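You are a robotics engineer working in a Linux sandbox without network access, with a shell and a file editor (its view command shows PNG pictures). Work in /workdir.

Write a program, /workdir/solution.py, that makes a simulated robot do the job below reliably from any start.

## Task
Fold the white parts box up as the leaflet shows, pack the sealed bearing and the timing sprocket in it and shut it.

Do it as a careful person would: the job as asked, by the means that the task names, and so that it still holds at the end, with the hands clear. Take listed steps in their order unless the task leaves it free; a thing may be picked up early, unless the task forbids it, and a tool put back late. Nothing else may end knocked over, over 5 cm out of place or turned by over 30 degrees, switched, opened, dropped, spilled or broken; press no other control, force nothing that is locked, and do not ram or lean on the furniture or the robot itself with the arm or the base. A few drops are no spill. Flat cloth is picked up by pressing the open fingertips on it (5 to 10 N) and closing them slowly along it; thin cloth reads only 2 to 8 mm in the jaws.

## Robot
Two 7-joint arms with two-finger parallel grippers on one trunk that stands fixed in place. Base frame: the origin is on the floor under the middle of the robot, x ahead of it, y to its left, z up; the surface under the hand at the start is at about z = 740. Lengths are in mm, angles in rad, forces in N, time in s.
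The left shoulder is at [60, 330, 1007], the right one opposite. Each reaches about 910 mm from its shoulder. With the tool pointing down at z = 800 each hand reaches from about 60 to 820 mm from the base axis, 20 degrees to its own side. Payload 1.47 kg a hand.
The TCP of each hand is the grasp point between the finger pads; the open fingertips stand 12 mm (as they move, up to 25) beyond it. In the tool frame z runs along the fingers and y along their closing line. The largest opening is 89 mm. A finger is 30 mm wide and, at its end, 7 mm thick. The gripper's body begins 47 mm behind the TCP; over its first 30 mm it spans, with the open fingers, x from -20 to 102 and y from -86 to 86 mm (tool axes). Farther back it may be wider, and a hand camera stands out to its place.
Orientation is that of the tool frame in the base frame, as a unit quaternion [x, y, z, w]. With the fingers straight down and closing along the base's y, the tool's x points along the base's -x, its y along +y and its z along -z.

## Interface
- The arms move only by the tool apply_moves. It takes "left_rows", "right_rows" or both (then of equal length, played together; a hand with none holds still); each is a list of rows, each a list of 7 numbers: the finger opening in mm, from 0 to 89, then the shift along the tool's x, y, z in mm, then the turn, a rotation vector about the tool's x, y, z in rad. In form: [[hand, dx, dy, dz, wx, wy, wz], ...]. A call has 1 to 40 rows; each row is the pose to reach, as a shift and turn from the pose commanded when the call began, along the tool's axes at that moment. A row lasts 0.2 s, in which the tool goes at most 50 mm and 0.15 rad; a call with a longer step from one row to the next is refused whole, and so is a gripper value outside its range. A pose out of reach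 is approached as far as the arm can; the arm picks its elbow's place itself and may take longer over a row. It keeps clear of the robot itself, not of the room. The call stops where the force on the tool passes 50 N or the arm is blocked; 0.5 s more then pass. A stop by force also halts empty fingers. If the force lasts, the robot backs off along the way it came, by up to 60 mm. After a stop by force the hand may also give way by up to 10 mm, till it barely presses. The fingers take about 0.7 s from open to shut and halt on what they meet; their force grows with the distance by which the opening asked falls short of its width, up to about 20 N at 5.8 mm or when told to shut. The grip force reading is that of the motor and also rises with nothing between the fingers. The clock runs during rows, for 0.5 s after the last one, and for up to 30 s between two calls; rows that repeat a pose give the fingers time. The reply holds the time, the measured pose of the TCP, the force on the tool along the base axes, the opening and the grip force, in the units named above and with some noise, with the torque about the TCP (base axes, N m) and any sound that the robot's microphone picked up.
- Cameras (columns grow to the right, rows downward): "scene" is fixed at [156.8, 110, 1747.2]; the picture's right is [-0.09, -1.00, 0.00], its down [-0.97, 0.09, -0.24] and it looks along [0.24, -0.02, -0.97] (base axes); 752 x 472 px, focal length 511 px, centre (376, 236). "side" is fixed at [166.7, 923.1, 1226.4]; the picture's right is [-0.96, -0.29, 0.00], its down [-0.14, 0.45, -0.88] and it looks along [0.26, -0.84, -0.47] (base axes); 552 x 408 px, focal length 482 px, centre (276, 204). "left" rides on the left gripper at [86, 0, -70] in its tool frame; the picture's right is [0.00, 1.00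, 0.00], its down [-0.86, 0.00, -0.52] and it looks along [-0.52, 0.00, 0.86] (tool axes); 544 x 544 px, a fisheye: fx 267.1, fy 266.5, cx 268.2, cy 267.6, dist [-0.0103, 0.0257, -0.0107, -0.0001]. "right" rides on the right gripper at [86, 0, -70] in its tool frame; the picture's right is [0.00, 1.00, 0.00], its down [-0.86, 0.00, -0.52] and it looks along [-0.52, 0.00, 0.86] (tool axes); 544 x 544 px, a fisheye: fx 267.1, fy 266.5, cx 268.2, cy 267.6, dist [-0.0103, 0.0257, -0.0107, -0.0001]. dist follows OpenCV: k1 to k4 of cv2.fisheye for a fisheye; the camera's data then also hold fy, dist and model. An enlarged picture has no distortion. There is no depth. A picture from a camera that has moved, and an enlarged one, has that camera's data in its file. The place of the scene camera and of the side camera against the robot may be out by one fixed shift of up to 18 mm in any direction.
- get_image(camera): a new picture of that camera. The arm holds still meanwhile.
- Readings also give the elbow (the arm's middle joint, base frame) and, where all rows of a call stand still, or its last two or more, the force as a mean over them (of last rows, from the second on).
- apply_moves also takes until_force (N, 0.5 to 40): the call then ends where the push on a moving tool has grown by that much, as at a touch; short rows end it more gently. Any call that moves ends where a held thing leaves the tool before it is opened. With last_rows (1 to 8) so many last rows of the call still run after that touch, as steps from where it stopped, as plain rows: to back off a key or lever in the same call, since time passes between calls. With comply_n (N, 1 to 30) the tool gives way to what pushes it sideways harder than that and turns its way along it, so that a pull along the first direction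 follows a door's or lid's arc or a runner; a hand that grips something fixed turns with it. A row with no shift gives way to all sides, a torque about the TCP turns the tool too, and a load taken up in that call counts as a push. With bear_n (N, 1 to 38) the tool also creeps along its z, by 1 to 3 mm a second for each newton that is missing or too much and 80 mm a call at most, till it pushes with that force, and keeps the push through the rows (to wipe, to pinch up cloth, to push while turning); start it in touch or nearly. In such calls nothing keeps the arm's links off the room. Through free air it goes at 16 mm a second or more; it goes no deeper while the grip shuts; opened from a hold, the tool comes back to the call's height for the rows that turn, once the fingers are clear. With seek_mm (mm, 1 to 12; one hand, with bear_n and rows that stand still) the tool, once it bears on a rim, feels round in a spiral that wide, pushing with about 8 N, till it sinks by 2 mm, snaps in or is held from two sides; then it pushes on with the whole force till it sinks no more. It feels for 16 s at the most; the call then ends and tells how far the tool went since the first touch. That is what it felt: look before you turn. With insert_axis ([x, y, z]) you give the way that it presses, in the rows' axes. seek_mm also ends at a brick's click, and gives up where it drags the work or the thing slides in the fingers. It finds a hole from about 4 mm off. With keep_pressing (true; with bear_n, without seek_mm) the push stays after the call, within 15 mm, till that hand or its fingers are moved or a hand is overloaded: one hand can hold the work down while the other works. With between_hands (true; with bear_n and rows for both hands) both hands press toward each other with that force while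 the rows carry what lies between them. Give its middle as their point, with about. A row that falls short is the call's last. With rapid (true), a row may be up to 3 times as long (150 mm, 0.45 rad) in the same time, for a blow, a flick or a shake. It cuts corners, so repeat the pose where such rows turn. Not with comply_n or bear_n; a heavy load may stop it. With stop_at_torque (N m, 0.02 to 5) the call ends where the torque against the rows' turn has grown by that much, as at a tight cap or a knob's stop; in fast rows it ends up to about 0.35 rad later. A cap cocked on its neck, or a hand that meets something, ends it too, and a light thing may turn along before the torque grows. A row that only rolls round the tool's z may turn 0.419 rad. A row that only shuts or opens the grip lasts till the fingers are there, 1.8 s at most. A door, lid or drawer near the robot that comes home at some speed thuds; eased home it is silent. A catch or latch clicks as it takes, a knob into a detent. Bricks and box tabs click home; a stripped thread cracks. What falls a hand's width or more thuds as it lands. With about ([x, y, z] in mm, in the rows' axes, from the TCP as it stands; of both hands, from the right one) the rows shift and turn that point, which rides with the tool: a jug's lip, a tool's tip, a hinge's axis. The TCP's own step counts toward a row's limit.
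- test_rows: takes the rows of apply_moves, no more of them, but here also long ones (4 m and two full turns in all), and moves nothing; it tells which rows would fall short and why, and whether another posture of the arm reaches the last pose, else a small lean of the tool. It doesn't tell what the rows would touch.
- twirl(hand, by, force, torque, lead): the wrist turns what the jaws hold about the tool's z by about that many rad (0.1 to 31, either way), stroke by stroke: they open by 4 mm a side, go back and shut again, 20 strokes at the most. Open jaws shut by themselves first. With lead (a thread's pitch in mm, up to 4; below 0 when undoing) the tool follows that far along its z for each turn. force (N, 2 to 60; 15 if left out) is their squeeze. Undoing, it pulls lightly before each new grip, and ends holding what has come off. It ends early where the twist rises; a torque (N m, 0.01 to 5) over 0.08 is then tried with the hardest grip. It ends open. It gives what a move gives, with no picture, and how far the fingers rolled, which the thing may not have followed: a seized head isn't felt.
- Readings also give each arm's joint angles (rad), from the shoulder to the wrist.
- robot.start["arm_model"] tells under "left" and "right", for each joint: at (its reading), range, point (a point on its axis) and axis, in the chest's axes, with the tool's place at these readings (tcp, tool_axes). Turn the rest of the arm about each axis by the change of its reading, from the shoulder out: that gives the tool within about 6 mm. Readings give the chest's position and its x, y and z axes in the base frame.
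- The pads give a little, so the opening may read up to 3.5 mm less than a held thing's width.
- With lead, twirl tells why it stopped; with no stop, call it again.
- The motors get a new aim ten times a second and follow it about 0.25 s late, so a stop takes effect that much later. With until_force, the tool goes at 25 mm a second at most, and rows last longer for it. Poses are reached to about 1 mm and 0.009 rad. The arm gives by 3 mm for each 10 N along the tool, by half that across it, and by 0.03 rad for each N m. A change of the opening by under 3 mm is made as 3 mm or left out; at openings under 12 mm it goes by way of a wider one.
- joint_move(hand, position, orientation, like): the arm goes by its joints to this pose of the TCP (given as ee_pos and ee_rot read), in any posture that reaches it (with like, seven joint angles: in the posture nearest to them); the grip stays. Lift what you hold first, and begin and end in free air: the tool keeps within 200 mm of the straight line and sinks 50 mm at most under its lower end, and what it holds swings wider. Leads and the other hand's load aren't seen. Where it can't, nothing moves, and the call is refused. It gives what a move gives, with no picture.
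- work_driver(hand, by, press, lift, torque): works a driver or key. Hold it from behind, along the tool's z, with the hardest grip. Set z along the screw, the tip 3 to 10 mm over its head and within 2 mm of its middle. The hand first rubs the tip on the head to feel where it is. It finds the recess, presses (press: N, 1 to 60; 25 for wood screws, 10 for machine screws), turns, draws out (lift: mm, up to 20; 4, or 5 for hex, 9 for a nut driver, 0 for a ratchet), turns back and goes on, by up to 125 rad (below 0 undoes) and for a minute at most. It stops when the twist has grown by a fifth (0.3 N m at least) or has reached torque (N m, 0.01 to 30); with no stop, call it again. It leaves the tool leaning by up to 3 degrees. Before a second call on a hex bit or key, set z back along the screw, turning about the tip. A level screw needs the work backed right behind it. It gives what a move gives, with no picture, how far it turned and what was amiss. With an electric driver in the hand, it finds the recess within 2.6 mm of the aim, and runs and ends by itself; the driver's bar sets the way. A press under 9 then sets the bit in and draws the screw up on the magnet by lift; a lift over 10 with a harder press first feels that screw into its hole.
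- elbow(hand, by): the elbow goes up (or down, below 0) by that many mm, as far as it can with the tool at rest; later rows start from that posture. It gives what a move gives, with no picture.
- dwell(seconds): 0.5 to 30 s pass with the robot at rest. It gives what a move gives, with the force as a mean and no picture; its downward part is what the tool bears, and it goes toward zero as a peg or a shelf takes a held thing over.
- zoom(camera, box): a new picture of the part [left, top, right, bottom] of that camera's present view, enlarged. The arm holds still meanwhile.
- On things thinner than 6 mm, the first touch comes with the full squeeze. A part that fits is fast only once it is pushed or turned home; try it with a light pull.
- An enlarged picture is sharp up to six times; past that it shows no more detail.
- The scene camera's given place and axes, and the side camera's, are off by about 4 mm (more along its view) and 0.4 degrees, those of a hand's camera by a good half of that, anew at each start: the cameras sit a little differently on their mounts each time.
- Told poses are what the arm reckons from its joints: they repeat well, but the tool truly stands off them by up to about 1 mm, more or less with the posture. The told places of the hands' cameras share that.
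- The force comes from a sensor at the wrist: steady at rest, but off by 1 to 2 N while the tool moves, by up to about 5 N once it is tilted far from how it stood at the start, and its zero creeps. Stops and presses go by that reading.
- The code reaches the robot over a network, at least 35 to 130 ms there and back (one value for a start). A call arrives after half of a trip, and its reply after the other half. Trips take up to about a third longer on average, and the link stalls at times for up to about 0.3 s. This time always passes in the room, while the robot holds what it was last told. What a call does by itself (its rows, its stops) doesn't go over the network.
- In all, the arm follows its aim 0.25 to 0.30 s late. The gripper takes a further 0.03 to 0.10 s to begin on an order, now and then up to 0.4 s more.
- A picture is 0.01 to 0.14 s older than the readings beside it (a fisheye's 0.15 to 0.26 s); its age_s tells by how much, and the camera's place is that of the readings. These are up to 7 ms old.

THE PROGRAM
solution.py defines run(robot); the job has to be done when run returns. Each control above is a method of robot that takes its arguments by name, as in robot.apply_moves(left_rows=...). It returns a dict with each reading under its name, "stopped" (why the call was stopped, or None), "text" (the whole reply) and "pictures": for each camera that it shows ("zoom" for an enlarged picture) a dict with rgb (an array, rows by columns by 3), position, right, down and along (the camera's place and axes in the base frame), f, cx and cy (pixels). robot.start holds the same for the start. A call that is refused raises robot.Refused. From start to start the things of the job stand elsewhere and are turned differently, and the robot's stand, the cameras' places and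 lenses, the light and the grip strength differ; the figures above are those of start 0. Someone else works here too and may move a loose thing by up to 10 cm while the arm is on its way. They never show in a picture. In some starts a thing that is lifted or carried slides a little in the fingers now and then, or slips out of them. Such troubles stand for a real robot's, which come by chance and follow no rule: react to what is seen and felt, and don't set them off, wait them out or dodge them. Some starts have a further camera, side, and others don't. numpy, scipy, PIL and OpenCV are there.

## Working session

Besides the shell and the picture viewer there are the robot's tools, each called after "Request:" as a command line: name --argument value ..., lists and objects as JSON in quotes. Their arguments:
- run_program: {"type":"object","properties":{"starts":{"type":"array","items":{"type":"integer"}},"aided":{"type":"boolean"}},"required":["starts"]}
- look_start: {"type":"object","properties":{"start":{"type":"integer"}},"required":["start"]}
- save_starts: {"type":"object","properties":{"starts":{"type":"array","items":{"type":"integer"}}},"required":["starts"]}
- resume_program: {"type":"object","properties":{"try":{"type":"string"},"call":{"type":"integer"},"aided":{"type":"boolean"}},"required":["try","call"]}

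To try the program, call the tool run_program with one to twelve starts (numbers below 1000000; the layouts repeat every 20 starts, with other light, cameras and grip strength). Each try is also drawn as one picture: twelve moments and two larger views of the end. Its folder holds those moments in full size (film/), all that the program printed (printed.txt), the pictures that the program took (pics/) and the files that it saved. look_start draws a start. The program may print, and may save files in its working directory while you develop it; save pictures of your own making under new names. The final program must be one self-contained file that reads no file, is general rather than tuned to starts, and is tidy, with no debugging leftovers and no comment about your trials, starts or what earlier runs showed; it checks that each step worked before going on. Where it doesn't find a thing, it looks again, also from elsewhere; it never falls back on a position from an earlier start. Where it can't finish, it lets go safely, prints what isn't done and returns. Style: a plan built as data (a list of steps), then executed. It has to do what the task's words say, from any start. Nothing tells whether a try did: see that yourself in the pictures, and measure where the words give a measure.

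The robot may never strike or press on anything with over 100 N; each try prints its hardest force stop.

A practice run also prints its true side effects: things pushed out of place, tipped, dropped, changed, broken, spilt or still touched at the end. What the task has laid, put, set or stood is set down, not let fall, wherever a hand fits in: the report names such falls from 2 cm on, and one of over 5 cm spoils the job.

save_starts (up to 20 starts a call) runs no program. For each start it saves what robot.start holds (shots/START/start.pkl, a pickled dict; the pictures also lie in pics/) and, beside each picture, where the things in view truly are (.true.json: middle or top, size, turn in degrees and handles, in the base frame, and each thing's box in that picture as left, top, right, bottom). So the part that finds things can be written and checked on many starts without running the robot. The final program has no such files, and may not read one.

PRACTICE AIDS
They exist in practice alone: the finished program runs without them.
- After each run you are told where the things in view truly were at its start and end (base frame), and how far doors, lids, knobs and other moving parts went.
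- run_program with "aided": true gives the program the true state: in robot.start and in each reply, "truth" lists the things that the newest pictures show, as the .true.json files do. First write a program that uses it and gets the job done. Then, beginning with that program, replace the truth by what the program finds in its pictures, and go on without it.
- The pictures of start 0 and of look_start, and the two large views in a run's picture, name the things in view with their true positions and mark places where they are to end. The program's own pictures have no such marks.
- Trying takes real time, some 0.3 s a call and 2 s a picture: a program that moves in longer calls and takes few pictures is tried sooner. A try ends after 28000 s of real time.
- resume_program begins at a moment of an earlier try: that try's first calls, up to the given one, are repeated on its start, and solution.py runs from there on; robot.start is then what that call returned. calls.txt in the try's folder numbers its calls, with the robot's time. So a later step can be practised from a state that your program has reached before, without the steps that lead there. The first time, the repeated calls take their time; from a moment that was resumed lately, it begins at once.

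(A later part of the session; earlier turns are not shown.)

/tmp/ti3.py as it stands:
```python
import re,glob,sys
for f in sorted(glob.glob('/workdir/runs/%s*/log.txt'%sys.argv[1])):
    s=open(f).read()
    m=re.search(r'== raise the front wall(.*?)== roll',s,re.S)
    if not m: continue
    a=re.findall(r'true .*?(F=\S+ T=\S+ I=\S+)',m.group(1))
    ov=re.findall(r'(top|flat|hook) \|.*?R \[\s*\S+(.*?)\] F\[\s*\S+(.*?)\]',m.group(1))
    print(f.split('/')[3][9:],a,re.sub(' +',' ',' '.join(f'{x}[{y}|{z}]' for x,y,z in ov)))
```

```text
truly, at the end (base frame, mm): white parts box middle [450.0, -94.0, 741.0], turned 0.0 degrees; sealed bearing middle [414.0, -94.0, 752.0], turned -70.0 degrees; white parts box inside top [450.0, -92.0, 743.0], turned 0.0 degrees; timing sprocket middle [483.0, -93.0, 753.0], turned -175.0 degrees; white parts box wall top middle [451.0, -182.0, 793.0], turned to 89.7 degrees (shut 90.0, open 0.0); white parts box left front ear middle [393.0, -182.0, 767.0], turned to 89.6 degrees (shut 90.0, open 0.0); white parts box front wall middle [451.0, -185.0, 767.0], turned to 89.4 degrees (shut 90.0, open 0.0); white parts box lid flap middle [451.0, -174.0, 769.0], turned to 86.6 degrees (shut 90.0, open 0.0); white parts box inner wall middle [451.0, -178.0, 767.0], turned to 89.5 degrees (shut 90.0, open 0.0); white parts box lid middle [450.0, -86.0, 791.0], turned to 93.1 degrees (shut 90.0, open 0.0); white parts box left lid wing middle [370.0, -90.0, 771.0], turned to 96.0 degrees (shut 90.0, open 0.0); white parts box left side middle [363.0, -94.0, 767.0], turned to 89.5 degrees (shut 90.0, open 0.0); white parts box right front ear middle [508.0, -182.0, 767.0], turned to 89.6 degrees (shut 90.0, open 0.0); white parts box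 right lid wing middle [529.0, -89.0, 771.0], turned to 97.5 degrees (shut 90.0, open 0.0); white parts box right side middle [537.0, -93.0, 767.0], turned to 89.4 degrees (shut 90.0, open 0.0); white parts box left back ear middle [391.0, -6.0, 767.0], turned to 89.4 degrees (shut 90.0, open 0.0)
truly, parts that move: white parts box left side turns from 90 (shut) to 0 (open) degrees: 0 at the start, 0 to 145.2 on the way, 89.5 at the end; white parts box left back ear turns from 90 (shut) to 0 (open) degrees: 0 at the start, -25.1 to 169.1 on the way, 89.4 at the end; white parts box back wall turns from 90 (shut) to 0 (open) degrees: -0 at the start, -0.1 to 89.8 on the way, 87.6 at the end; white parts box left front ear turns from 90 (shut) to 0 (open) degrees: -0 at the start, -25.1 to 171.6 on the way, 89.6 at the end; white parts box front wall turns from 90 (shut) to 0 (open) degrees: -0 at the start, -0 to 91.4 on the way, 89.4 at the end; white parts box right side turns from 90 (shut) to 0 (open) degrees: 0 at the start, 0 to 143.9 on the way, 89.4 at the end; white parts box right back ear turns from 90 (shut) to 0 (open) degrees: 0 at the start, -21.2 to 172 on the way, 89.4 at the end; white parts box wall top turns from 90 (shut) to 0 (open) degrees: -0 at the start, -0 to 98.1 on the way, 89.7 at the end
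The box is folded, packed and shut.

start 66: the program ran to its end; ended at 1492 s after 799 calls; force stops 0; side effects: none; picture: runs/082_start66/film.png
truly, at the start (base frame, mm): white parts box middle [498.0, 159.0, 741.0], turned 5.0 degrees; sealed bearing middle [505.0, -143.0, 749.0], turned 167.0 degrees; white parts box inside top [498.0, 161.0, 743.0], turned 5.0 degrees; timing sprocket middle [593.0, -74.0, 750.0], turned -31.0 degrees; white parts box left back ear middle [376.0, 266.0, 741.0], turned to 0.0 degrees (shut 90.0, open 0.0); white parts box left side middle [386.0, 149.0, 741.0], turned to 0.0 degrees (shut 90.0, open 0.0); white parts box back wall middle [488.0, 276.0, 741.0], turned to -0.0 degrees (shut 90.0, open 0.0); white parts box left lid wing middle [376.0, 382.0, 741.0], turned to 0.0 degrees (shut 90.0, open 0.0); white parts box lid middle [478.0, 387.0, 741.0], turned to 0.0 degrees (shut 90.0, open 0.0); white parts box left front ear middle [397.0, 32.0, 741.0], turned to -0.0 degrees (shut 90.0, open 0.0); white parts box front wall middle [508.0, 42.0, 741.0], turned to -0.0 degrees (shut 90.0, open 0.0); white parts box right back ear middle [600.0, 285.0, 741.0], turned to 0.0 degrees (shut 90.0, open 0.0); white parts box right side middle [610.0, 169.0, 741.0], turned to 0.0 degrees (shut 90.0, open 0.0); white parts box wall top middle [511.0, 13.0, 741.0], turned to -0.0 degrees (shut 90.0, open 0.0); white parts box right lid wing middle [579.0, 400.0, 741.0], turned to 0.0 degrees (shut 90.0, open 0.0); white parts box inner wall middle [513.0, -15.0, 741.0], turned to 0.0 degrees (shut 90.0, open 0.0)
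truly, at the end (base frame, mm): white parts box middle [451.0, -94.0, 741.0], turned 1.0 degrees; sealed bearing middle [417.0, -94.0, 752.0], turned 155.0 degrees; white parts box inside top [451.0, -92.0, 743.0], turned 1.0 degrees; timing sprocket middle [485.0, -93.0, 753.0], turned -26.0 degrees; white parts box wall top middle [453.0, -182.0, 793.0], turned to 90.5 degrees (shut 90.0, open 0.0); white parts box left front ear middle [396.0, -183.0, 767.0], turned to 89.6 degrees (shut 90.0, open 0.0); white parts box lid flap middle [453.0, -174.0, 769.0], turned to 86.6 degrees (shut 90.0, open 0.0); white parts box front wall middle [453.0, -186.0, 767.0], turned to 89.4 degrees (shut 90.0, open 0.0); white parts box inner wall middle [453.0, -178.0, 767.0], turned to 88.7 degrees (shut 90.0, open 0.0); white parts box lid middle [451.0, -87.0, 791.0], turned to 93.1 degrees (shut 90.0, open 0.0); white parts box left lid wing middle [371.0, -92.0, 771.0], turned to 96.3 degrees (shut 90.0, open 0.0); white parts box left side middle [365.0, -96.0, 767.0], turned to 89.4 degrees (shut 90.0, open 0.0); white parts box right front ear middle [511.0, -181.0, 767.0], turned to 89.6 degrees (shut 90.0, open 0.0); white parts box right lid wing middle [530.0, -88.0, 772.0], turned to 97.8 degrees (shut 90.0, open 0.0); white parts box left back ear middle [391.0, -7.0, 767.0], turned to 89.4 degrees (shut 90.0, open 0.0); white parts box right side middle [538.0, -92.0, 767.0], turned to 89.4 degrees (shut 90.0, open 0.0)
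truly, parts that move: white parts box left back ear turns from 90 (shut) to 0 (open) degrees: 0 at the start, -25.7 to 170.4 on the way, 89.4 at the end; white parts box left side turns from 90 (shut) to 0 (open) degrees: 0 at the start, 0 to 145.4 on the way, 89.4 at the end; white parts box back wall turns from 90 (shut) to 0 (open) degrees: -0 at the start, -0.1 to 89.5 on the way, 87.6 at the end; white parts box left lid wing turns from 90 (shut) to 0 (open) degrees: 0 at the start, 0 to 170 on the way, 96.3 at the end; white parts box lid turns from 90 (shut) to 0 (open) degrees: 0 at the start, -1.8 to 93.1 on the way, 93.1 at the end; white parts box left front ear turns from 90 (shut) to 0 (open) degrees: -0 at the start, -25.7 to 170.4 on the way, 89.6 at the end; white parts box front wall turns from 90 (shut) to 0 (open) degrees: -0 at the start, -0 to 91 on the way, 89.4 at the end; white parts box right back ear turns from 90 (shut) to 0 (open) degrees: 0 at the start, -21.6 to 170.4 on the way, 89.4 at the end
TROUBLE fold the near side : the card's edge slid off the finger
The box is folded, packed and shut.
```

```bash
cd /workdir/dev; ls; ls ../runs | tail -20; python3 /tmp/ti3.py 082
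```

```text
core.py
dbg.py
ed.py
eyes.py
job.py
lg
lgg
lib.py
mk
mkfinal
mock.py
model.py
mont.py
old
ops.py
rect.py
rg
rl.py
stat.py
tr.py
tt.py
vlib.py
x1.py
x2.py
x3.py
x4.py
x5.py
x6.py
x7.py
080_start80
080_start82
080_start89
080_start90
080_start93
080_start94
080_start99
081_start55
082_start55
082_start57
082_start58
082_start59
082_start61
082_start62
082_start63
082_start65
082_start66
082_start80
082_start89
082_start94
55 ['F=52 T=55 I=16'] top[ -73. 59.1| -3.2 4. ] flat[ -72.2 52.5| -0.4 22.7] hook[ -38. 25.7| 1.4 4.2]
57 ['F=52 T=54 I=14'] top[ -74. 59.8| -3. 3.6] flat[ -73.3 52.5| -0.3 22.1] hook[ -38.2 27.7| 1. 4.6]
58 ['F=52 T=53 I=14'] top[ -75. 59.8| -4.1 4.7] flat[ -73.9 52.9| -2.4 24.1] hook[ -38.4 27.3| 0.9 4.2]
59 ['F=52 T=53 I=16'] top[ -75.3 59.5| -3.6 4.3] flat[ -74.2 52.7| -0.3 22.5] hook[ -39.2 25.7| 1.5 4.3]
61 ['F=58 T=31 I=11'] top[ -74.7 59.4| -4.1 4.1] flat[ -72.4 57.8| -0.8 24.6]
62 ['F=52 T=51 I=14'] top[ -75.7 59.2| -2.8 3.8] flat[ -75.4 55.6| -0.6 23. ] hook[ -38.3 26.3| 1.8 4.1]
63 ['F=62 T=59 I=2', 'F=62 T=59 I=2'] top[ -76.6 59.8| -5.1 5.3] flat[ -70.8 50.9| 2.2 18.7] hook[ -37.4 28.9| 2.8 7.3]
65 ['F=52 T=51 I=15'] top[ -75.5 59.2| -2.8 3.4] flat[ -75. 55.1| -1.1 23.1] hook[ -39. 26.5| 2.1 3.7]
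66 ['F=52 T=53 I=14'] top[ -74.2 59.6| -2.9 4.2] flat[ -73.3 52.7| -1.1 23.2] hook[ -38.6 26.7| 1.4 4.2]
80 ['F=52 T=53 I=14'] top[ -73.3 59.2| -2.8 3.8] flat[ -72.9 52.1| -0.5 21.6] hook[ -38.9 26.3| 2. 4.2]
89 ['F=52 T=52 I=15'] top[ -74.9 59.7| -4.2 4.9] flat[ -74. 53.7| -1. 22.2] hook[ -39. 26.8| 1.3 4.5]
94 ['F=52 T=52 I=15'] top[ -74.7 58.8| -2.9 4. ] flat[ -73.8 53.6| -0.2 18.4] hook[ -38.5 25.4| 1.6 4.4]
```

```bash
cd /workdir/dev; wc -l core.py model.py eyes.py ops.py job.py; cat job.py
```

```text
  245 core.py
  123 model.py
  272 eyes.py
  173 ops.py
  670 job.py
 1483 total


# ---------------------------------------------------------------- what is known of the scene

SIGN = {"left": 1, "right": -1}
RIGHT_SHOULDER = vec(60, -330)
PARK_Y = {"left": 320.0, "right": -130.0}
PARK_HEIGHT = 246.0
WALLS = 87.0    # how far the box's walls stand from its middle


class Job:
    """The robot, and what it has seen of the box, the parts and the bench."""

    def __init__(self, robot):
        self.rig = Rig(robot)
        self.cameras = {hand: Camera() for hand in HANDS}
        self.box = self.bench = self.spot = None
        self.parts, self.packed = {}, dict.fromkeys(PARTS, False)
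        self.attempt, self.trouble, self.tabs_home = 0, None, False

    def views(self, hands=HANDS):
        return [View(self.rig.picture(hand), self.cameras[hand]) for hand in hands]

    def overview(self):
        """Pictures of the whole bench from high up, with the hands turned both ways; from elsewhere at each attempt."""
        views, aside = [], (0, -30, 60, -90)[self.attempt % 4]
        for yaw, x in ((0, 420), (180, 520)):
            self.stand({hand: vec(x + aside, (200 - aside / 2) * sign, TABLE_Z + 280, yaw * sign, 0, 0, 0)
                        for hand, sign in SIGN.items()})
            views += self.views()
        return views

    def stand(self, poses):
        """Go to upright poses high up, turn there, and come to rest with the elbows up."""
        rig = self.rig
        rig.move({hand: [np.r_[pose[:3], rig.aim[hand][3], 0, 0, pose[6]]] for hand, pose in poses.items()})
        rig.move({hand: [pose] for hand, pose in poses.items()}, rest=2)
        for hand, pose in poses.items():
            if abs(rig.reading[hand + "_joint angles"][2]) > 0.5:
                rig.straighten(hand, pose)
                rig.go(hand, pose, rest=1)

    def parking(self, hand, yaw, gap=0.0):
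        """A place from which the hand's camera looks down on its end of the box."""
        x, y = max(self.spot.origin[0], 430) - 86, PARK_Y[hand] + np.clip(self.box.origin[1], -100, 0)
        return vec(x, y, TABLE_Z + PARK_HEIGHT, SIGN[hand] * max(SIGN[hand] * yaw, 12), 0, 0, gap)

    def park(self, yaw=180):
        self.rig.rise(HANDS, 120)
        self.stand({hand: self.parking(hand, yaw * SIGN[hand]) for hand in HANDS})

    def look(self, before, after):
        """Clear the view and measure the box and the parts again."""
        self.park()
        views = self.views()
        box = track(views, self.box, before, after)
        if box is None:
            views += self.overview()
            box = track(views, self.box, before, after)
            self.park()
        if box is None:
            raise Failed("the box cannot be made out")
        self.box = box
        for name, known in self.parts.items():
            if self.sees(views, name, box.origin[:2], 66) or self.sees(views, name, known, 130):
                self.packed[name] = self.is_stowed(name)

    def place_of(self, name):
        return self.box.local(np.r_[self.parts[name], TABLE_Z])[:2]

    def is_stowed(self, name):
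        """Whether the part lies in the box, clear of the lid's wings and flap or else where no finger fits."""
        x, y = abs(self.place_of(name))
        return (x < 50 and y < 20) or (38 < x < WALLS and 38 < y < WALLS)

    def sees(self, views, name, middle, half):
        """Whether the part shows within `half` of `middle`; if so, its place is noted."""
        seen = find_part(views, name, middle, np.broadcast_to(half, 2), self.box, self.bench)
        if seen is not None:
            self.parts[name] = seen
        return seen is not None

    def reach(self, goals, eyes=None):
        """From the parking places to the goals, one hand after the other, if the box still lies as seen."""
        rig = self.rig
        self.stand({hand: self.parking(hand, goal[3], goal[6]) for hand, goal in goals.items()})
        for hand, goal in goals.items():
            rig.go(hand, changed(goal, z=max(goal[2], TABLE_Z + 110)), rest=2)
        self.confirm(eyes or goals)
        rig.move({hand: [goal] for hand, goal in goals.items()}, speed=150.0, rest=2)
        for hand in goals:
            rig.tare(hand)

    def confirm(self, hands, least=0.52, parts=()):
        """Give up the attempt unless the box still lies as seen, with these parts stowed in it."""
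        views = self.views(hands)
        if agreement(views, self.box) < least * (0.58 if self.attempt else 1):
            raise Failed("the box has been moved")
        for name in parts:
            if self.sees(views, name, self.box.origin[:2], 66) and not self.is_stowed(name):
                raise Failed(f"the {name} has been moved")

    def let_go(self):
        """Open what pinches the card and draw each hand back along its fingers, the holding hand last."""
        rig = self.rig
        for hand in sorted(HANDS, key=lambda hand: rig.force(hand)[2]):
            pose = rig.pose(hand)
            if pose[2] < TABLE_Z + 120:
                with suppress(Failed, rig.robot.Refused):
                    rig.go(hand, pose, speed=40.0)
                    if 1.5 < rig.width(hand) < (62 if pose[2] < TABLE_Z + 45 else 44):
                        rig.grip(hand, max(62, rig.width(hand) + 15))
                    rig.go(hand, shifted(rig.aim[hand], -70 * orientation(pose)[:, 2]), speed=80.0)


# ---------------------------------------------------------------- getting ready

def survey(job):
    """Find the blank, the parts and a free place to work in."""
    if not job.attempt:
        for hand in HANDS:
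            job.rig.straighten(hand, vec(420, 200 * SIGN[hand], TABLE_Z + 280, 0, 0, 0, 0))
    views = job.overview()
    box = search(views, Box(480, 60, 0), 240, 60)
    box = refine(views, box, (12, 8, 6, 4, 2.5, 2, 2), calibrate=True)
    if agreement(views, box) < 0.6:
        raise Failed("the blank cannot be made out")
    job.box, job.bench = box, Bench(views, box)
    job.spot = free_spot(job.bench)
    locate_parts(job, views, PARTS)


def locate_parts(job, views, names):
    for name in names:
        if not job.sees(views, name, (500, -50), (340, 500)):
            raise Failed(f"the {name} cannot be found")


def free_spot(bench):
    """Where the blank lies square to the robot, on the bench, clear of the leaflet and in easy reach."""
    def cost(spot):
        outline = spot.edges()[0]
        crowded = max(0, 50 - bench.read(bench.room, outline).min())
        overhang = max(0, 20 - bench.read(bench.inside, outline).min())
        return 100 * crowded + 10 * overhang + abs(spot.origin[0] - 450)
    return min((Box(x, 0, 0) for x in range(350, 511, 5)), key=cost)


def between(box, goal, share):
    return Box(*(box.numbers() + (goal.numbers() - box.numbers()) * share)[:3])


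def leeway(job, points):
    """How far a part's middle at these points is from the blank's way to its spot and the fingers' places there."""
    swept = [between(job.box, job.spot, share).distance(points) for share in np.linspace(0, 1, 9)]
    fingers = [np.linalg.norm((points - job.spot.point(place))[..., :2], axis=-1) - 20
               for place in ((0, -222, 0), (-160, 0, 0), (160, 0, 0))]
    return np.min(swept + fingers, 0)


def out_of_the_way(job, name):
    return leeway(job, np.r_[job.parts[name], TABLE_Z]) > 42


def move_aside(job, name):
    """Set the part down at the nearest place where it hinders nothing."""
    bench, grid = job.bench, job.bench.grid
    free = (leeway(job, grid) > 65) & (job.spot.local(grid)[..., 1] < -130)
    free &= (bench.read(bench.inside, grid) > 50) & (bench.read(bench.room, grid) > 90)
    free &= abs(np.linalg.norm(grid[..., :2] - RIGHT_SHOULDER, axis=-1) - 430) < 190
    for other in job.parts.keys() - {name}:
        free &= np.linalg.norm(grid[..., :2] - job.parts[other], axis=-1) > 100
    if not free.any():
        raise Failed(f"there is no room for the {name}")
    goal = grid[free][np.linalg.norm(grid[free][:, :2] - job.parts[name], axis=1).argmin()]
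    held = pick_up(job, name)
    carry(job, name, [held, np.r_[goal[:2], held[2:]]], 0.0)


def lies_near(job, spot):
    return np.linalg.norm(job.box.origin - spot.origin) < 18 and abs(job.box.yaw - spot.yaw) < 6


def slide_box(job, goal):
    """Press on the card where it lies flat and draw the box along the bench."""
    rig, box = job.rig, job.box
    front = -117 if abs(box.folds["front wall"]) < 8 else -10
    holds = {"right": ((0, front, CARD), -180, (0, -10))}
    if box.folds["back wall"] < 8:
        holds["left"] = (0, 225, CARD), 180, (0, 10)

    def spots(box):
        return {hand: box.pose(*hold) for hand, hold in holds.items()}
    job.reach({hand: hover(spot) for hand, spot in spots(box).items()})
    press_down(rig, spots(box), 8.0)
    stages = [spots(between(box, goal, share)) for share in np.linspace(0, 1, 21)]
    rig.move({hand: [rig.aim[hand] + stage[hand] - stages[0][hand] for stage in stages] for hand in holds},
             speed=50.0, rest=2)
    lag = {hand: (stages[-1][hand] - rig.pose(hand))[:3] * (1, 1, 0) for hand in holds}
    rig.move({hand: [shifted(rig.aim[hand], lag[hand])] for hand in holds}, speed=30.0, rest=2)
    job.box = goal.folded(box.folds)


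def calibrate(job):
    """See the blank with both hands turned both ways, which shows how the cameras sit on them."""
    views = []
    for yaw, shift in ((0, 130), (180, 0)):
        job.stand({hand: shifted(job.parking(hand, yaw * SIGN[hand]), vec(shift, 0, 0)) for hand in HANDS})
        views += job.views()
    job.box = refine(views, job.box, (6, 4, 2.5, 2, 2), calibrate=True)


# ---------------------------------------------------------------- folding

def fold_side(job, where):
    rig, box, side = job.rig, job.box, SIDES[where]
    crease = Crease(rig, box, "right", 0, (86.5 * side, 0), (side, 0), 52.0)
    hold = box.pose((0, 35, CARD), 270, (0, 28))
    job.reach({"right": crease.ready(), "left": hover(hold)})
    press_down(rig, {"left": hold})
    if box.folds[f"{where} side"] < 15:
        crease.prise(11.0)
    crease.fold_over(151, 8, aside=(0, -25, 0))


def fold_ear(job, where, end):
    """One hand pinches the side wall upright, the other sweeps the ear round."""
    rig, box, side, way = job.rig, job.box, SIDES[where], {"front": -1, "back": 1}[end]
    holder, sweeper = ("left", "right") if end == "front" else ("right", "left")

    def arc(degrees):
        cos, sin = np.cos(np.radians(degrees)), np.sin(np.radians(degrees))
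        ear, behind = vec(-side * sin, way * cos, 0), vec(side * cos, way * sin, 0)
        return box.pose(vec(86.5 * side, 88.3 * way, 22) + 38 * ear + behind * (1.5 + abs(behind) @ [FINGER, 10, 0]), 0)
    first = min(-10, box.folds[f"{where} {end} ear"]) - 16
    job.reach({sweeper: changed(arc(first), z=TABLE_Z + 85),
               holder: box.pose((86.5 * side, -42 * way, 28), -270 * way, (0, -20 * way), gap=56)})
    rig.grip(holder, 0)
    rig.go(sweeper, arc(first), speed=70.0)
    rig.go(sweeper, *map(arc, np.linspace(first + 6, 172, 32)), speed=60.0, rest=2)
    rig.go(sweeper, *map(arc, np.linspace(166, 65, 9)), changed(arc(65), z=TABLE_Z + 85), speed=100.0)
    rig.grip(holder, 56)


def hold_floor(job, goal):
    """The left hand holds the box down by its floor; the right one stands ready at `goal`."""
    hold = job.box.pose((0, 38, CARD), 270, (0, 17))
    job.reach({"right": goal, "left": hover(hold)})
    press_down(job.rig, {"left": hold})
    return hold


def raise_front(job):
    """Stand the front wall up and crease the inner wall in over the ears."""
    rig, box = job.rig, job.box
    crease = Crease(rig, box, "right", -270, (0, -91.5), (0, -1), 107.8)
    hold_floor(job, crease.ready())
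    if box.folds["front wall"] < 12:
        crease.prise(6.0, upto=42, sag=3.0)
    else:
        rig.go("right", crease.pose(100, 25), crease.pose(75, 55), speed=60.0)
    up = (60, 72), (40, 80), (15, 88), (0, 92), (-12, 90), (26, 90), (30, 62)
    over = (14, 66), (0, 70), (-10, 69), (-18, 65), (-25, 61), (-30, 57)
    rig.go("right", *(crease.pose(*point) for point in up + over), speed=40.0, rest=2)
    PEEK(job, 'top')
    flat = box.pose((0, -76, 53), -270, (0, 8))     # the tabs reach their slots only if the upper crease is well set
    rig.bear({"right": (flat, crease.push(3, 26))}, within=4.0)
    PEEK(job, 'flat')
    rig.go("right", crease.pose(-32, 56), crease.pose(-72, 56), speed=40.0, rest=2)
    PEEK(job, 'over')
    rig.go("right", *(box.pose(on_inner_wall(90, roll, 40) + (0, FINGER, -3), -270) for roll in (105, 120, 135)),
           speed=30.0, rest=2)
    PEEK(job, 'hook')
    rig.go("right", *(crease.pose(*point) for point in ((-72, 50), (-60, 70), (-30, 100), (0, 110))), speed=50.0)


def roll_front(job):
    """With one finger on either side, turn the inner wall down and squeeze it against the front wall."""
    rig, box = job.rig, job.box

    def upright(tip, lean):
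        """The upper fingertip on the inner wall, while the lower one holds the front wall square."""
        return from_front(box, tip, lean, (tip[1] + 93.5) / np.cos(np.radians(lean)))

    def astride(z, lean, gap, span):
        return box.pose((0, -93 + span / 2, z), -180, (0, -lean), gap)

    def follow(*poses):
        for pose in poses:
            for _ in range(3):
                try:
                    rig.go("right", pose, speed=30.0, rest=3)
                    break
                except Slipped:     # the springy wall gives way between the jaws
                    press_down(rig, {"left": hold})
            PEEK(job, 'roll')
    start, *rising = (from_front(box, vec(0, y, z), 40, 33) for y, z in ((-152, 48), (-110, 56), (-68, 61)))
    hold = hold_floor(job, start)
    follow(*rising)
    follow(*(upright(on_inner_wall(90, roll, 36), (180 - roll) / 2) for roll in (115, 135, 150)))
    follow(astride(18, 3, 30, 30))
    if rig.width("right") > 40:
        raise Failed("the inner wall has jammed between the jaws")
    for _ in range(5):
        gap = rig.width("right")
        follow(astride(6, 0, gap + 2, gap), astride(6, 9, 0, gap - 8))
        if rig.width("right") < 18:
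            break
        follow(astride(12, 9, 0, gap - 8))
    else:
        raise Failed("the inner wall does not come down")
    follow(astride(5, 0, 0, 11), astride(5, 0, 14, 12), astride(15, 0, 14, 12), astride(15, 0, 0, 11),
           astride(4, 0, 0, 11))
    rig.go("right", rig.pose("right"), speed=30.0)
    rig.grip("right", 40)
    rig.go("right", changed(rig.aim["right"], z=TABLE_Z + 105), speed=80.0)
    press_tabs(job)


def press_tabs(job):
    rig, top = job.rig, job.box.pose((0, -88, 56), -270)
    rig.go("right", changed(top, z=TABLE_Z + 105), hover(top), rest=2)
    rig.tare("right")
    PEEK(job, 'above')
    for force in (8, 16, 25, 34):
        rig.bear({"right": (changed(top, z=min(top[2], rig.pose("right")[2])), UP * force)})
        PEEK(job, 'pressed')
    job.tabs_home = rig.clicks >= 2 or (rig.force("right")[2] > 18 and 52 < rig.pose("right")[2] - TABLE_Z < 57)
    rig.rise(["right"], 110)


def fold_back(job):
    """Hold the back wall down, swing the tray up square to it, and let it back."""
    rig, box = job.rig, job.box
    crease = Crease(rig, box, "right", -270, (0, 91.5), (0, -1), 184.5)
    hold = box.pose((0, 122, CARD), 270, (0, 25))
    job.reach({"right": crease.ready(), "left": hover(hold)})
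    press_down(rig, {"left": hold})
    crease.prise(6.0, upto=42)
    crease.swing((42, 50, 62, 76, 90, 76, 62, 48, 36), 6.0)
    rig.go("right", crease.pose(168, 80), crease.pose(192, 70), speed=40.0)
    PEEK(job, 'clear')
    ease_off(rig, "left", 25)


def fold_wing(job, where):
    rig, box, side = job.rig, job.box, SIDES[where]
    crease = Crease(rig, box, "left", 0, (82 * side, 236), (side, 0), 44.3)
    hold = box.pose((-48 * side, 220, CARD), -270, (0, -24))
    job.reach({"left": crease.ready(), "right": hover(hold)})
    press_down(rig, {"right": hold})
    if box.folds[f"{where} wing"] < 15:
        crease.prise({"near": 13.0, "far": 11.0}[where])
    crease.fold_over(173, 2, aside=(0, 20, 0))
    rig.rise(["left"], 150)
    ease_off(rig, "right", 70)


def fold_flap(job):
    """The flap is left short of square: its spring is what keeps the lid shut."""
    rig, box = job.rig, job.box
    crease = Crease(rig, box, "left", 270, (0, 316), (0, 1), 43.5)
    hold = box.pose((0, 200, CARD), -270, (0, -10))
    job.reach({"left": crease.ready(), "right": hover(hold)})
    press_down(rig, {"right": hold})
    if box.folds["flap"] < 15:
        crease.prise(11.0)
    crease.fold_over(112, 0)
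    rig.rise(["left"], 190)
    ease_off(rig, "right", 60)


def crease_lid(job):
    """Get under the lid's end, hold the back wall down, and stand the lid up."""
    rig, box = job.rig, job.box

    def lift(speed, *angles):
        rig.go("left", *(from_behind(box, on_back(158, 0, angle)) for angle in angles), speed=speed)
    hold, outside = box.pose((0, 116, CARD), -270, (0, -14)), from_behind(box, vec(0, 356, 13))
    job.reach({"right": hover(hold, 25), "left": outside})
    lift(80.0, 5)
    PEEK(job, 'under')
    press_down(rig, {"right": hold})
    PEEK(job, 'held')
    lift(110.0, *range(10, 86, 5))
    PEEK(job, 'up')
    lift(120.0, *range(80, 19, -5))
    PEEK(job, 'down')
    ease_off(rig, "right", 25)
    PEEK(job, 'eased')
    rig.go("left", outside)


# ---------------------------------------------------------------- packing and shutting

LOOKOUT = vec(40, 0, 62)    # where the fingertips stand, from a part, for the hand's camera to see it whole


def grasp_frame(job, name):
    """The part's place, turned so that the hand reaches it and the open fingers keep clear of other things."""
    middle, side = job.parts[name], np.sign(abs(job.place_of(name)).max() - WALLS)

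    def clearance(yaw):
        frame = Frame(*middle, yaw)
        fingers = frame.point([(x, y, 0) for x in (-FINGER, 0, FINGER) for y in (-45, 45)])
        others = [np.linalg.norm(fingers[:, :2] - job.parts[other], axis=1).min() - 25
                  for other in job.parts.keys() - {name}]
        reach = 230 - abs(np.linalg.norm(frame.point(LOOKOUT)[:2] - RIGHT_SHOULDER) - 470)
        walls = side * (np.abs(job.box.local(fingers)[:, :2]).max(1) - WALLS) - 21
        return min(30, reach, *others, *walls)
    heading = np.degrees(np.arctan2(*(middle - RIGHT_SHOULDER)[::-1]))
    return Frame(*middle, max(min(0, heading - 20) - np.arange(0, 255, 15), key=clearance))


def sight(job, name):
    """Bring the right hand's camera close over the part, and tell whether it shows there."""
    rig = job.rig
    job.stand({hand: job.parking(hand, 0 if hand == "right" else 180) for hand in HANDS})
    rig.go("right", grasp_frame(job, name).pose(LOOKOUT + UP * 50, 0))
    for _ in range(3):
        known = job.parts[name]
        rig.go("right", grasp_frame(job, name).pose(LOOKOUT, 0), rest=2)
        if not job.sees(job.views(["right"]), name, known, 110):
            break
        LOG('seen', name, known, job.parts[name], SCORES[name])
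        if np.linalg.norm(job.parts[name] - known) < 15:
            return True
    rig.rise(["right"], 120)
    return False


def pick_up(job, name):
    """Grip the part from above, and tell the pose in which it would be lifted a little."""
    rig = job.rig
    if not sight(job, name):
        locate_parts(job, job.overview(), [name])
        if not sight(job, name):
            raise Failed(f"the {name} is not where it was seen")
    frame = grasp_frame(job, name)
    level, gap = (CARD, 64) if abs(job.place_of(name)).max() < WALLS else (0, 76)
    rig.go("right", frame.pose((0, 0, 62), 0, gap=gap), rest=2)
    rig.go("right", frame.pose((0, 0, level + 3), 0, gap=gap), speed=60.0, rest=2)
    job.confirm(["left"])
    rig.grip("right", 40, rest=4)
    if not is_holding(rig):
        rig.grip("right", gap)
        raise Failed(f"the jaws did not get the {name}")
    return frame.pose((0, 0, level + 28), 0, gap=40)


def is_holding(rig):
    return 44 < rig.width("right") < 56


def set_down(job, name, way, level):
    """Lift the part to the way's first pose, follow the way, and lower it till the surface at `level` takes it."""
    rig = job.rig
    rig.go("right", way[0], speed=60.0)
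    rig.go("right", *way[1:], speed=120.0, rest=2)
    if not is_holding(rig):
        raise Failed(f"the {name} slipped out of the jaws")
    rig.tare("right")
    for z in (18, 14, 10, 7, 4.5, 2):
        rig.go("right", changed(way[-1], z=TABLE_Z + level + z), speed=60.0 if z == 18 else 20.0, rest=2)
        if rig.force("right")[2] > 2.5:
            break
    PEEK(job, 'low')
    LOG('set', z, rig.force('right'), rig.width('right'))
    rig.grip("right", 64, rest=3)
    job.parts[name] = way[-1][:2]


def carry(job, name, way, level):
    """Set the part down at the way's end or, if that fails with the part still held, back where it was."""
    try:
        set_down(job, name, way, level)
    except Failed:
        if is_holding(job.rig):
            set_down(job, name, [changed(pose, z=TABLE_Z + 90) for pose in (job.rig.aim["right"], way[0])], 0.0)
        raise


def pack(job, name):
    """Carry the part low to the box and just over its wall, or move it to its place within the box."""
    box = job.box
    other, = (job.parts[other] for other in job.parts.keys() - {name})
    slot = max((vec(x, 0) for x in (-35, 35, -44, 44)),
               key=lambda slot: min(66, np.linalg.norm(box.point((*slot, 0))[:2] - other)))
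    held = pick_up(job, name)

    def at(place, z):
        return box.pose((*place, z), -180 * (held[3] < -90), gap=held[6])
    start = job.place_of(name)
    near = start * 150 / abs(start).max()
    if abs(start).max() < WALLS:
        way = [np.r_[at(slot, 31)[:3], held[3:]]]
    else:
        way = [np.r_[at(near, 28)[:3], held[3:]], at(near, 28), at(near, 68), at(np.clip(near, -40, 40), 68)]
    carry(job, name, [held, *way, at(slot, 31)], CARD)


def on_lid(box, lid, gap=56):
    """The right hand's upper fingertip on the lid's end, the lower one in front of the flap."""
    return from_front(box, on_back(153, 88, lid), 20, gap)


def on_flap(box, lid, flap):
    """The right hand's lower fingertip on the flap, the upper one just over the lid."""
    return from_front(box, on_back(20, 88, lid, flap), 45, 30, finger=-1)


def bring_lid_over(job):
    """The left hand pushes the lid over, leaves it to the right one, and goes to back the box."""
    rig, box = job.rig, job.box
    wall, lid = box.folds["back wall"], box.folds["lid"]
    stop = box.pose((0, -96.4, 38), -180, (0, -58))
    job.reach({"right": shifted(stop, box.axes @ (0, -12, 0))}, eyes=["left"])
    job.confirm(["left"], 0.75, PARTS)
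    rig.go("left", *(from_behind(box, vec(0, 280, z)) for z in (110, 40)), speed=150.0, rest=2)
    rig.tare("left")
    rig.move({"right": [stop], "left": [from_behind(box, on_back(25, wall - 10, lid - 10))]}, speed=80.0)
    rig.go("left", *(from_behind(box, on_back(25, *folds)) for folds in np.linspace((wall, lid), (75, 55), 4)),
           from_behind(box, on_back(25, 87, 58), 45), from_behind(box, on_back(60, 87, 66), 30), speed=40.0, rest=2)
    PEEK(job, 'over')
    clear = box.axes @ (0, -40, 0)
    rig.go("right", shifted(stop, clear), shifted(on_flap(box, 58, 55), clear), on_flap(box, 58, 55), speed=80.0)
    rig.go("right", on_flap(box, 70, 62), speed=30.0, rest=2)
    PEEK(job, 'flap')
    rig.go("left", from_behind(box, on_back(60, 87, 40), 30), from_behind(box, vec(0, 112, 85)),
           from_behind(box, vec(0, 108, 40)), speed=80.0)
    rig.go("left", from_behind(box, on_back(40, 88)), speed=30.0, rest=2)


def tuck_flap(job, lid):
    """Steer the flap in behind the front wall, further in if it lands on the wall's top."""
    rig, box = job.rig, job.box
    rig.go("right", on_flap(box, lid, 80), on_flap(box, lid, 112), speed=30.0, rest=2)
    PEEK(job, 'aimed')
    for flap in (112, 120):
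        rig.go("right", on_flap(box, 76, flap), on_flap(box, 82, flap - 5), speed=30.0, rest=2)
        PEEK(job, 'in')
        if rig.force("right")[2] < 6:
            return rig.go("right", on_lid(box, 83, 30), on_lid(box, 84), speed=12.0, rest=2)
    raise Failed("the flap does not go in")


def shut_lid(job):
    """Go on from wherever the lid stands: open, with its flap on the front wall, or with its flap in."""
    rig, box = job.rig, job.box
    lid = total(job, "back wall", "lid") - 88
    if lid < 72:
        bring_lid_over(job)
    else:
        job.reach({"right": on_lid(box, 70) if lid > 82 else shifted(on_flap(box, lid, 80), box.axes @ (0, -15, 0)),
                   "left": from_behind(box, vec(0, 125, 40))})
        rig.go("left", from_behind(box, on_back(40, 88)), speed=30.0)
    if lid <= 82:
        tuck_flap(job, max(lid, 72))
    PEEK(job, 'handed')
    for angle in (86, 88, 90, 93):
        rig.go("right", on_lid(box, angle), speed=30.0, rest=2)
        if rig.force("right")[2] > 15:
            raise Failed("something keeps the lid from shutting")
    rig.wait(8)
    PEEK(job, 'pressed')
    rig.go("right", on_lid(box, 80), speed=30.0)
    rig.go("left", shifted(rig.aim["left"], box.axes @ (0, 30, 0)), speed=30.0)


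# ---------------------------------------------------------------- the plan

@dataclass
class Step:
    what: str
    act: Callable
    args: tuple = ()
    done: Callable = None                       # the check; without one, the action checks itself
    folds: dict = field(default_factory=dict)   # how the panels should stand afterwards
    needs: tuple = ()                           # earlier steps that must still hold


def total(job, *names):
    return sum(job.box.folds[name] for name in names)


def panel_step(name, act, args, rest, least, needs, also=()):
    return Step(f"fold the {name}", act, args, lambda job: total(job, name) >= least, {name: rest, **dict(also)}, needs)


def slide_step(what, y, needs=()):
    def goal(job):
        return Box(job.spot.origin[0], y, 0)
    return Step(what, lambda job: slide_box(job, goal(job)), done=lambda job: lies_near(job, goal(job)), needs=needs)


CLEAR = tuple(Step(f"move the {name} out of the way", move_aside, (name,), partial(out_of_the_way, name=name))
              for name in PARTS)
AT_SPOT = (*CLEAR, slide_step("slide the blank to a free place", 0.0, CLEAR))
LID_AT_HAND = (slide_step("slide the lid within easy reach", -100.0),)
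PACKED = tuple(Step(f"pack the {name}", pack, (name,), lambda job, name=name: job.packed[name]) for name in PARTS)

PLAN = [
    Step("find the blank and the parts", survey),
    *AT_SPOT,
    Step("calibrate the cameras", calibrate),
    *(panel_step(f"{where} side", fold_side, (where,), 85, 76, AT_SPOT,
                 {f"{where} front ear": -11, f"{where} back ear": -11}) for where in SIDES),
    *(panel_step(f"{where} {end} ear", fold_ear, (where, end), 90, 72, AT_SPOT)
      for end in ("front", "back") for where in SIDES),
    Step("raise the front wall", raise_front, (),
         lambda job: total(job, "front wall") > 35 and total(job, "front wall", "wall top", "inner wall") > 90,
         {"front wall": 51, "wall top": 48, "inner wall": 18}, AT_SPOT),
    Step("roll the inner wall down till its tabs click", roll_front, (),
         lambda job: job.tabs_home and total(job, "front wall") > 78 and total(job, "wall top", "inner wall") > 150,
         {"front wall": 89.5, "wall top": 88, "inner wall": 91, "near side": 89, "far side": 89}, AT_SPOT),
    *LID_AT_HAND,
    panel_step("back wall", fold_back, (), 25, 9, LID_AT_HAND),
    *(panel_step(f"{where} wing", fold_wing, (where,), 98, 89, LID_AT_HAND) for where in SIDES),
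    panel_step("flap", fold_flap, (), 58, 45, LID_AT_HAND),
    Step("crease the lid", crease_lid, (), lambda job: total(job, "lid") > 25,
         {"back wall": 25, "lid": 34}, LID_AT_HAND),
    *PACKED,
    Step("shut the lid", shut_lid, (),
         lambda job: total(job, "back wall") > 81 and total(job, "back wall", "lid") > 176,
         {"back wall": 88, "lid": 93, "flap": 86}, PACKED),
]
ATTEMPTS = 5


def tried(job, action, *args):
    """Whether the action ran to its end; if it did not, the hands let go."""
    try:
        action(*args)
    except (Failed, job.rig.robot.Refused) as trouble:
        LOG('TROUBLE', trouble)
        job.trouble = trouble
        job.let_go()
        return False
    return True


def carry_out(job, step):
    """Act, look, and act again till the step's check holds."""
    before = job.box.folds if job.box else {}
    for attempt in range(ATTEMPTS + 1):
        if step.done and step.done(job):
            return
        if attempt == ATTEMPTS:
            raise Failed(job.trouble)
        for need in step.needs:
            carry_out(job, need)
        job.attempt, job.trouble = attempt, "its check does not hold"
        if tried(job, step.act, job, *step.args) and not step.done:
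            return
        if job.spot and not any(tried(job, job.look, before, step.folds) for _ in range(2)):
            raise Failed(job.trouble)


def run(robot):
    job = Job(robot)
    for index, step in enumerate(PLAN):
        try:
            LOG('STEP', step.what)
            carry_out(job, step)
        except Failed as trouble:
            print(f"Could not {step.what}: {trouble}.")
            print("Not done:", "; ".join(left.what for left in PLAN[index:]))
            return
    print("The box is folded, packed and shut.")
```

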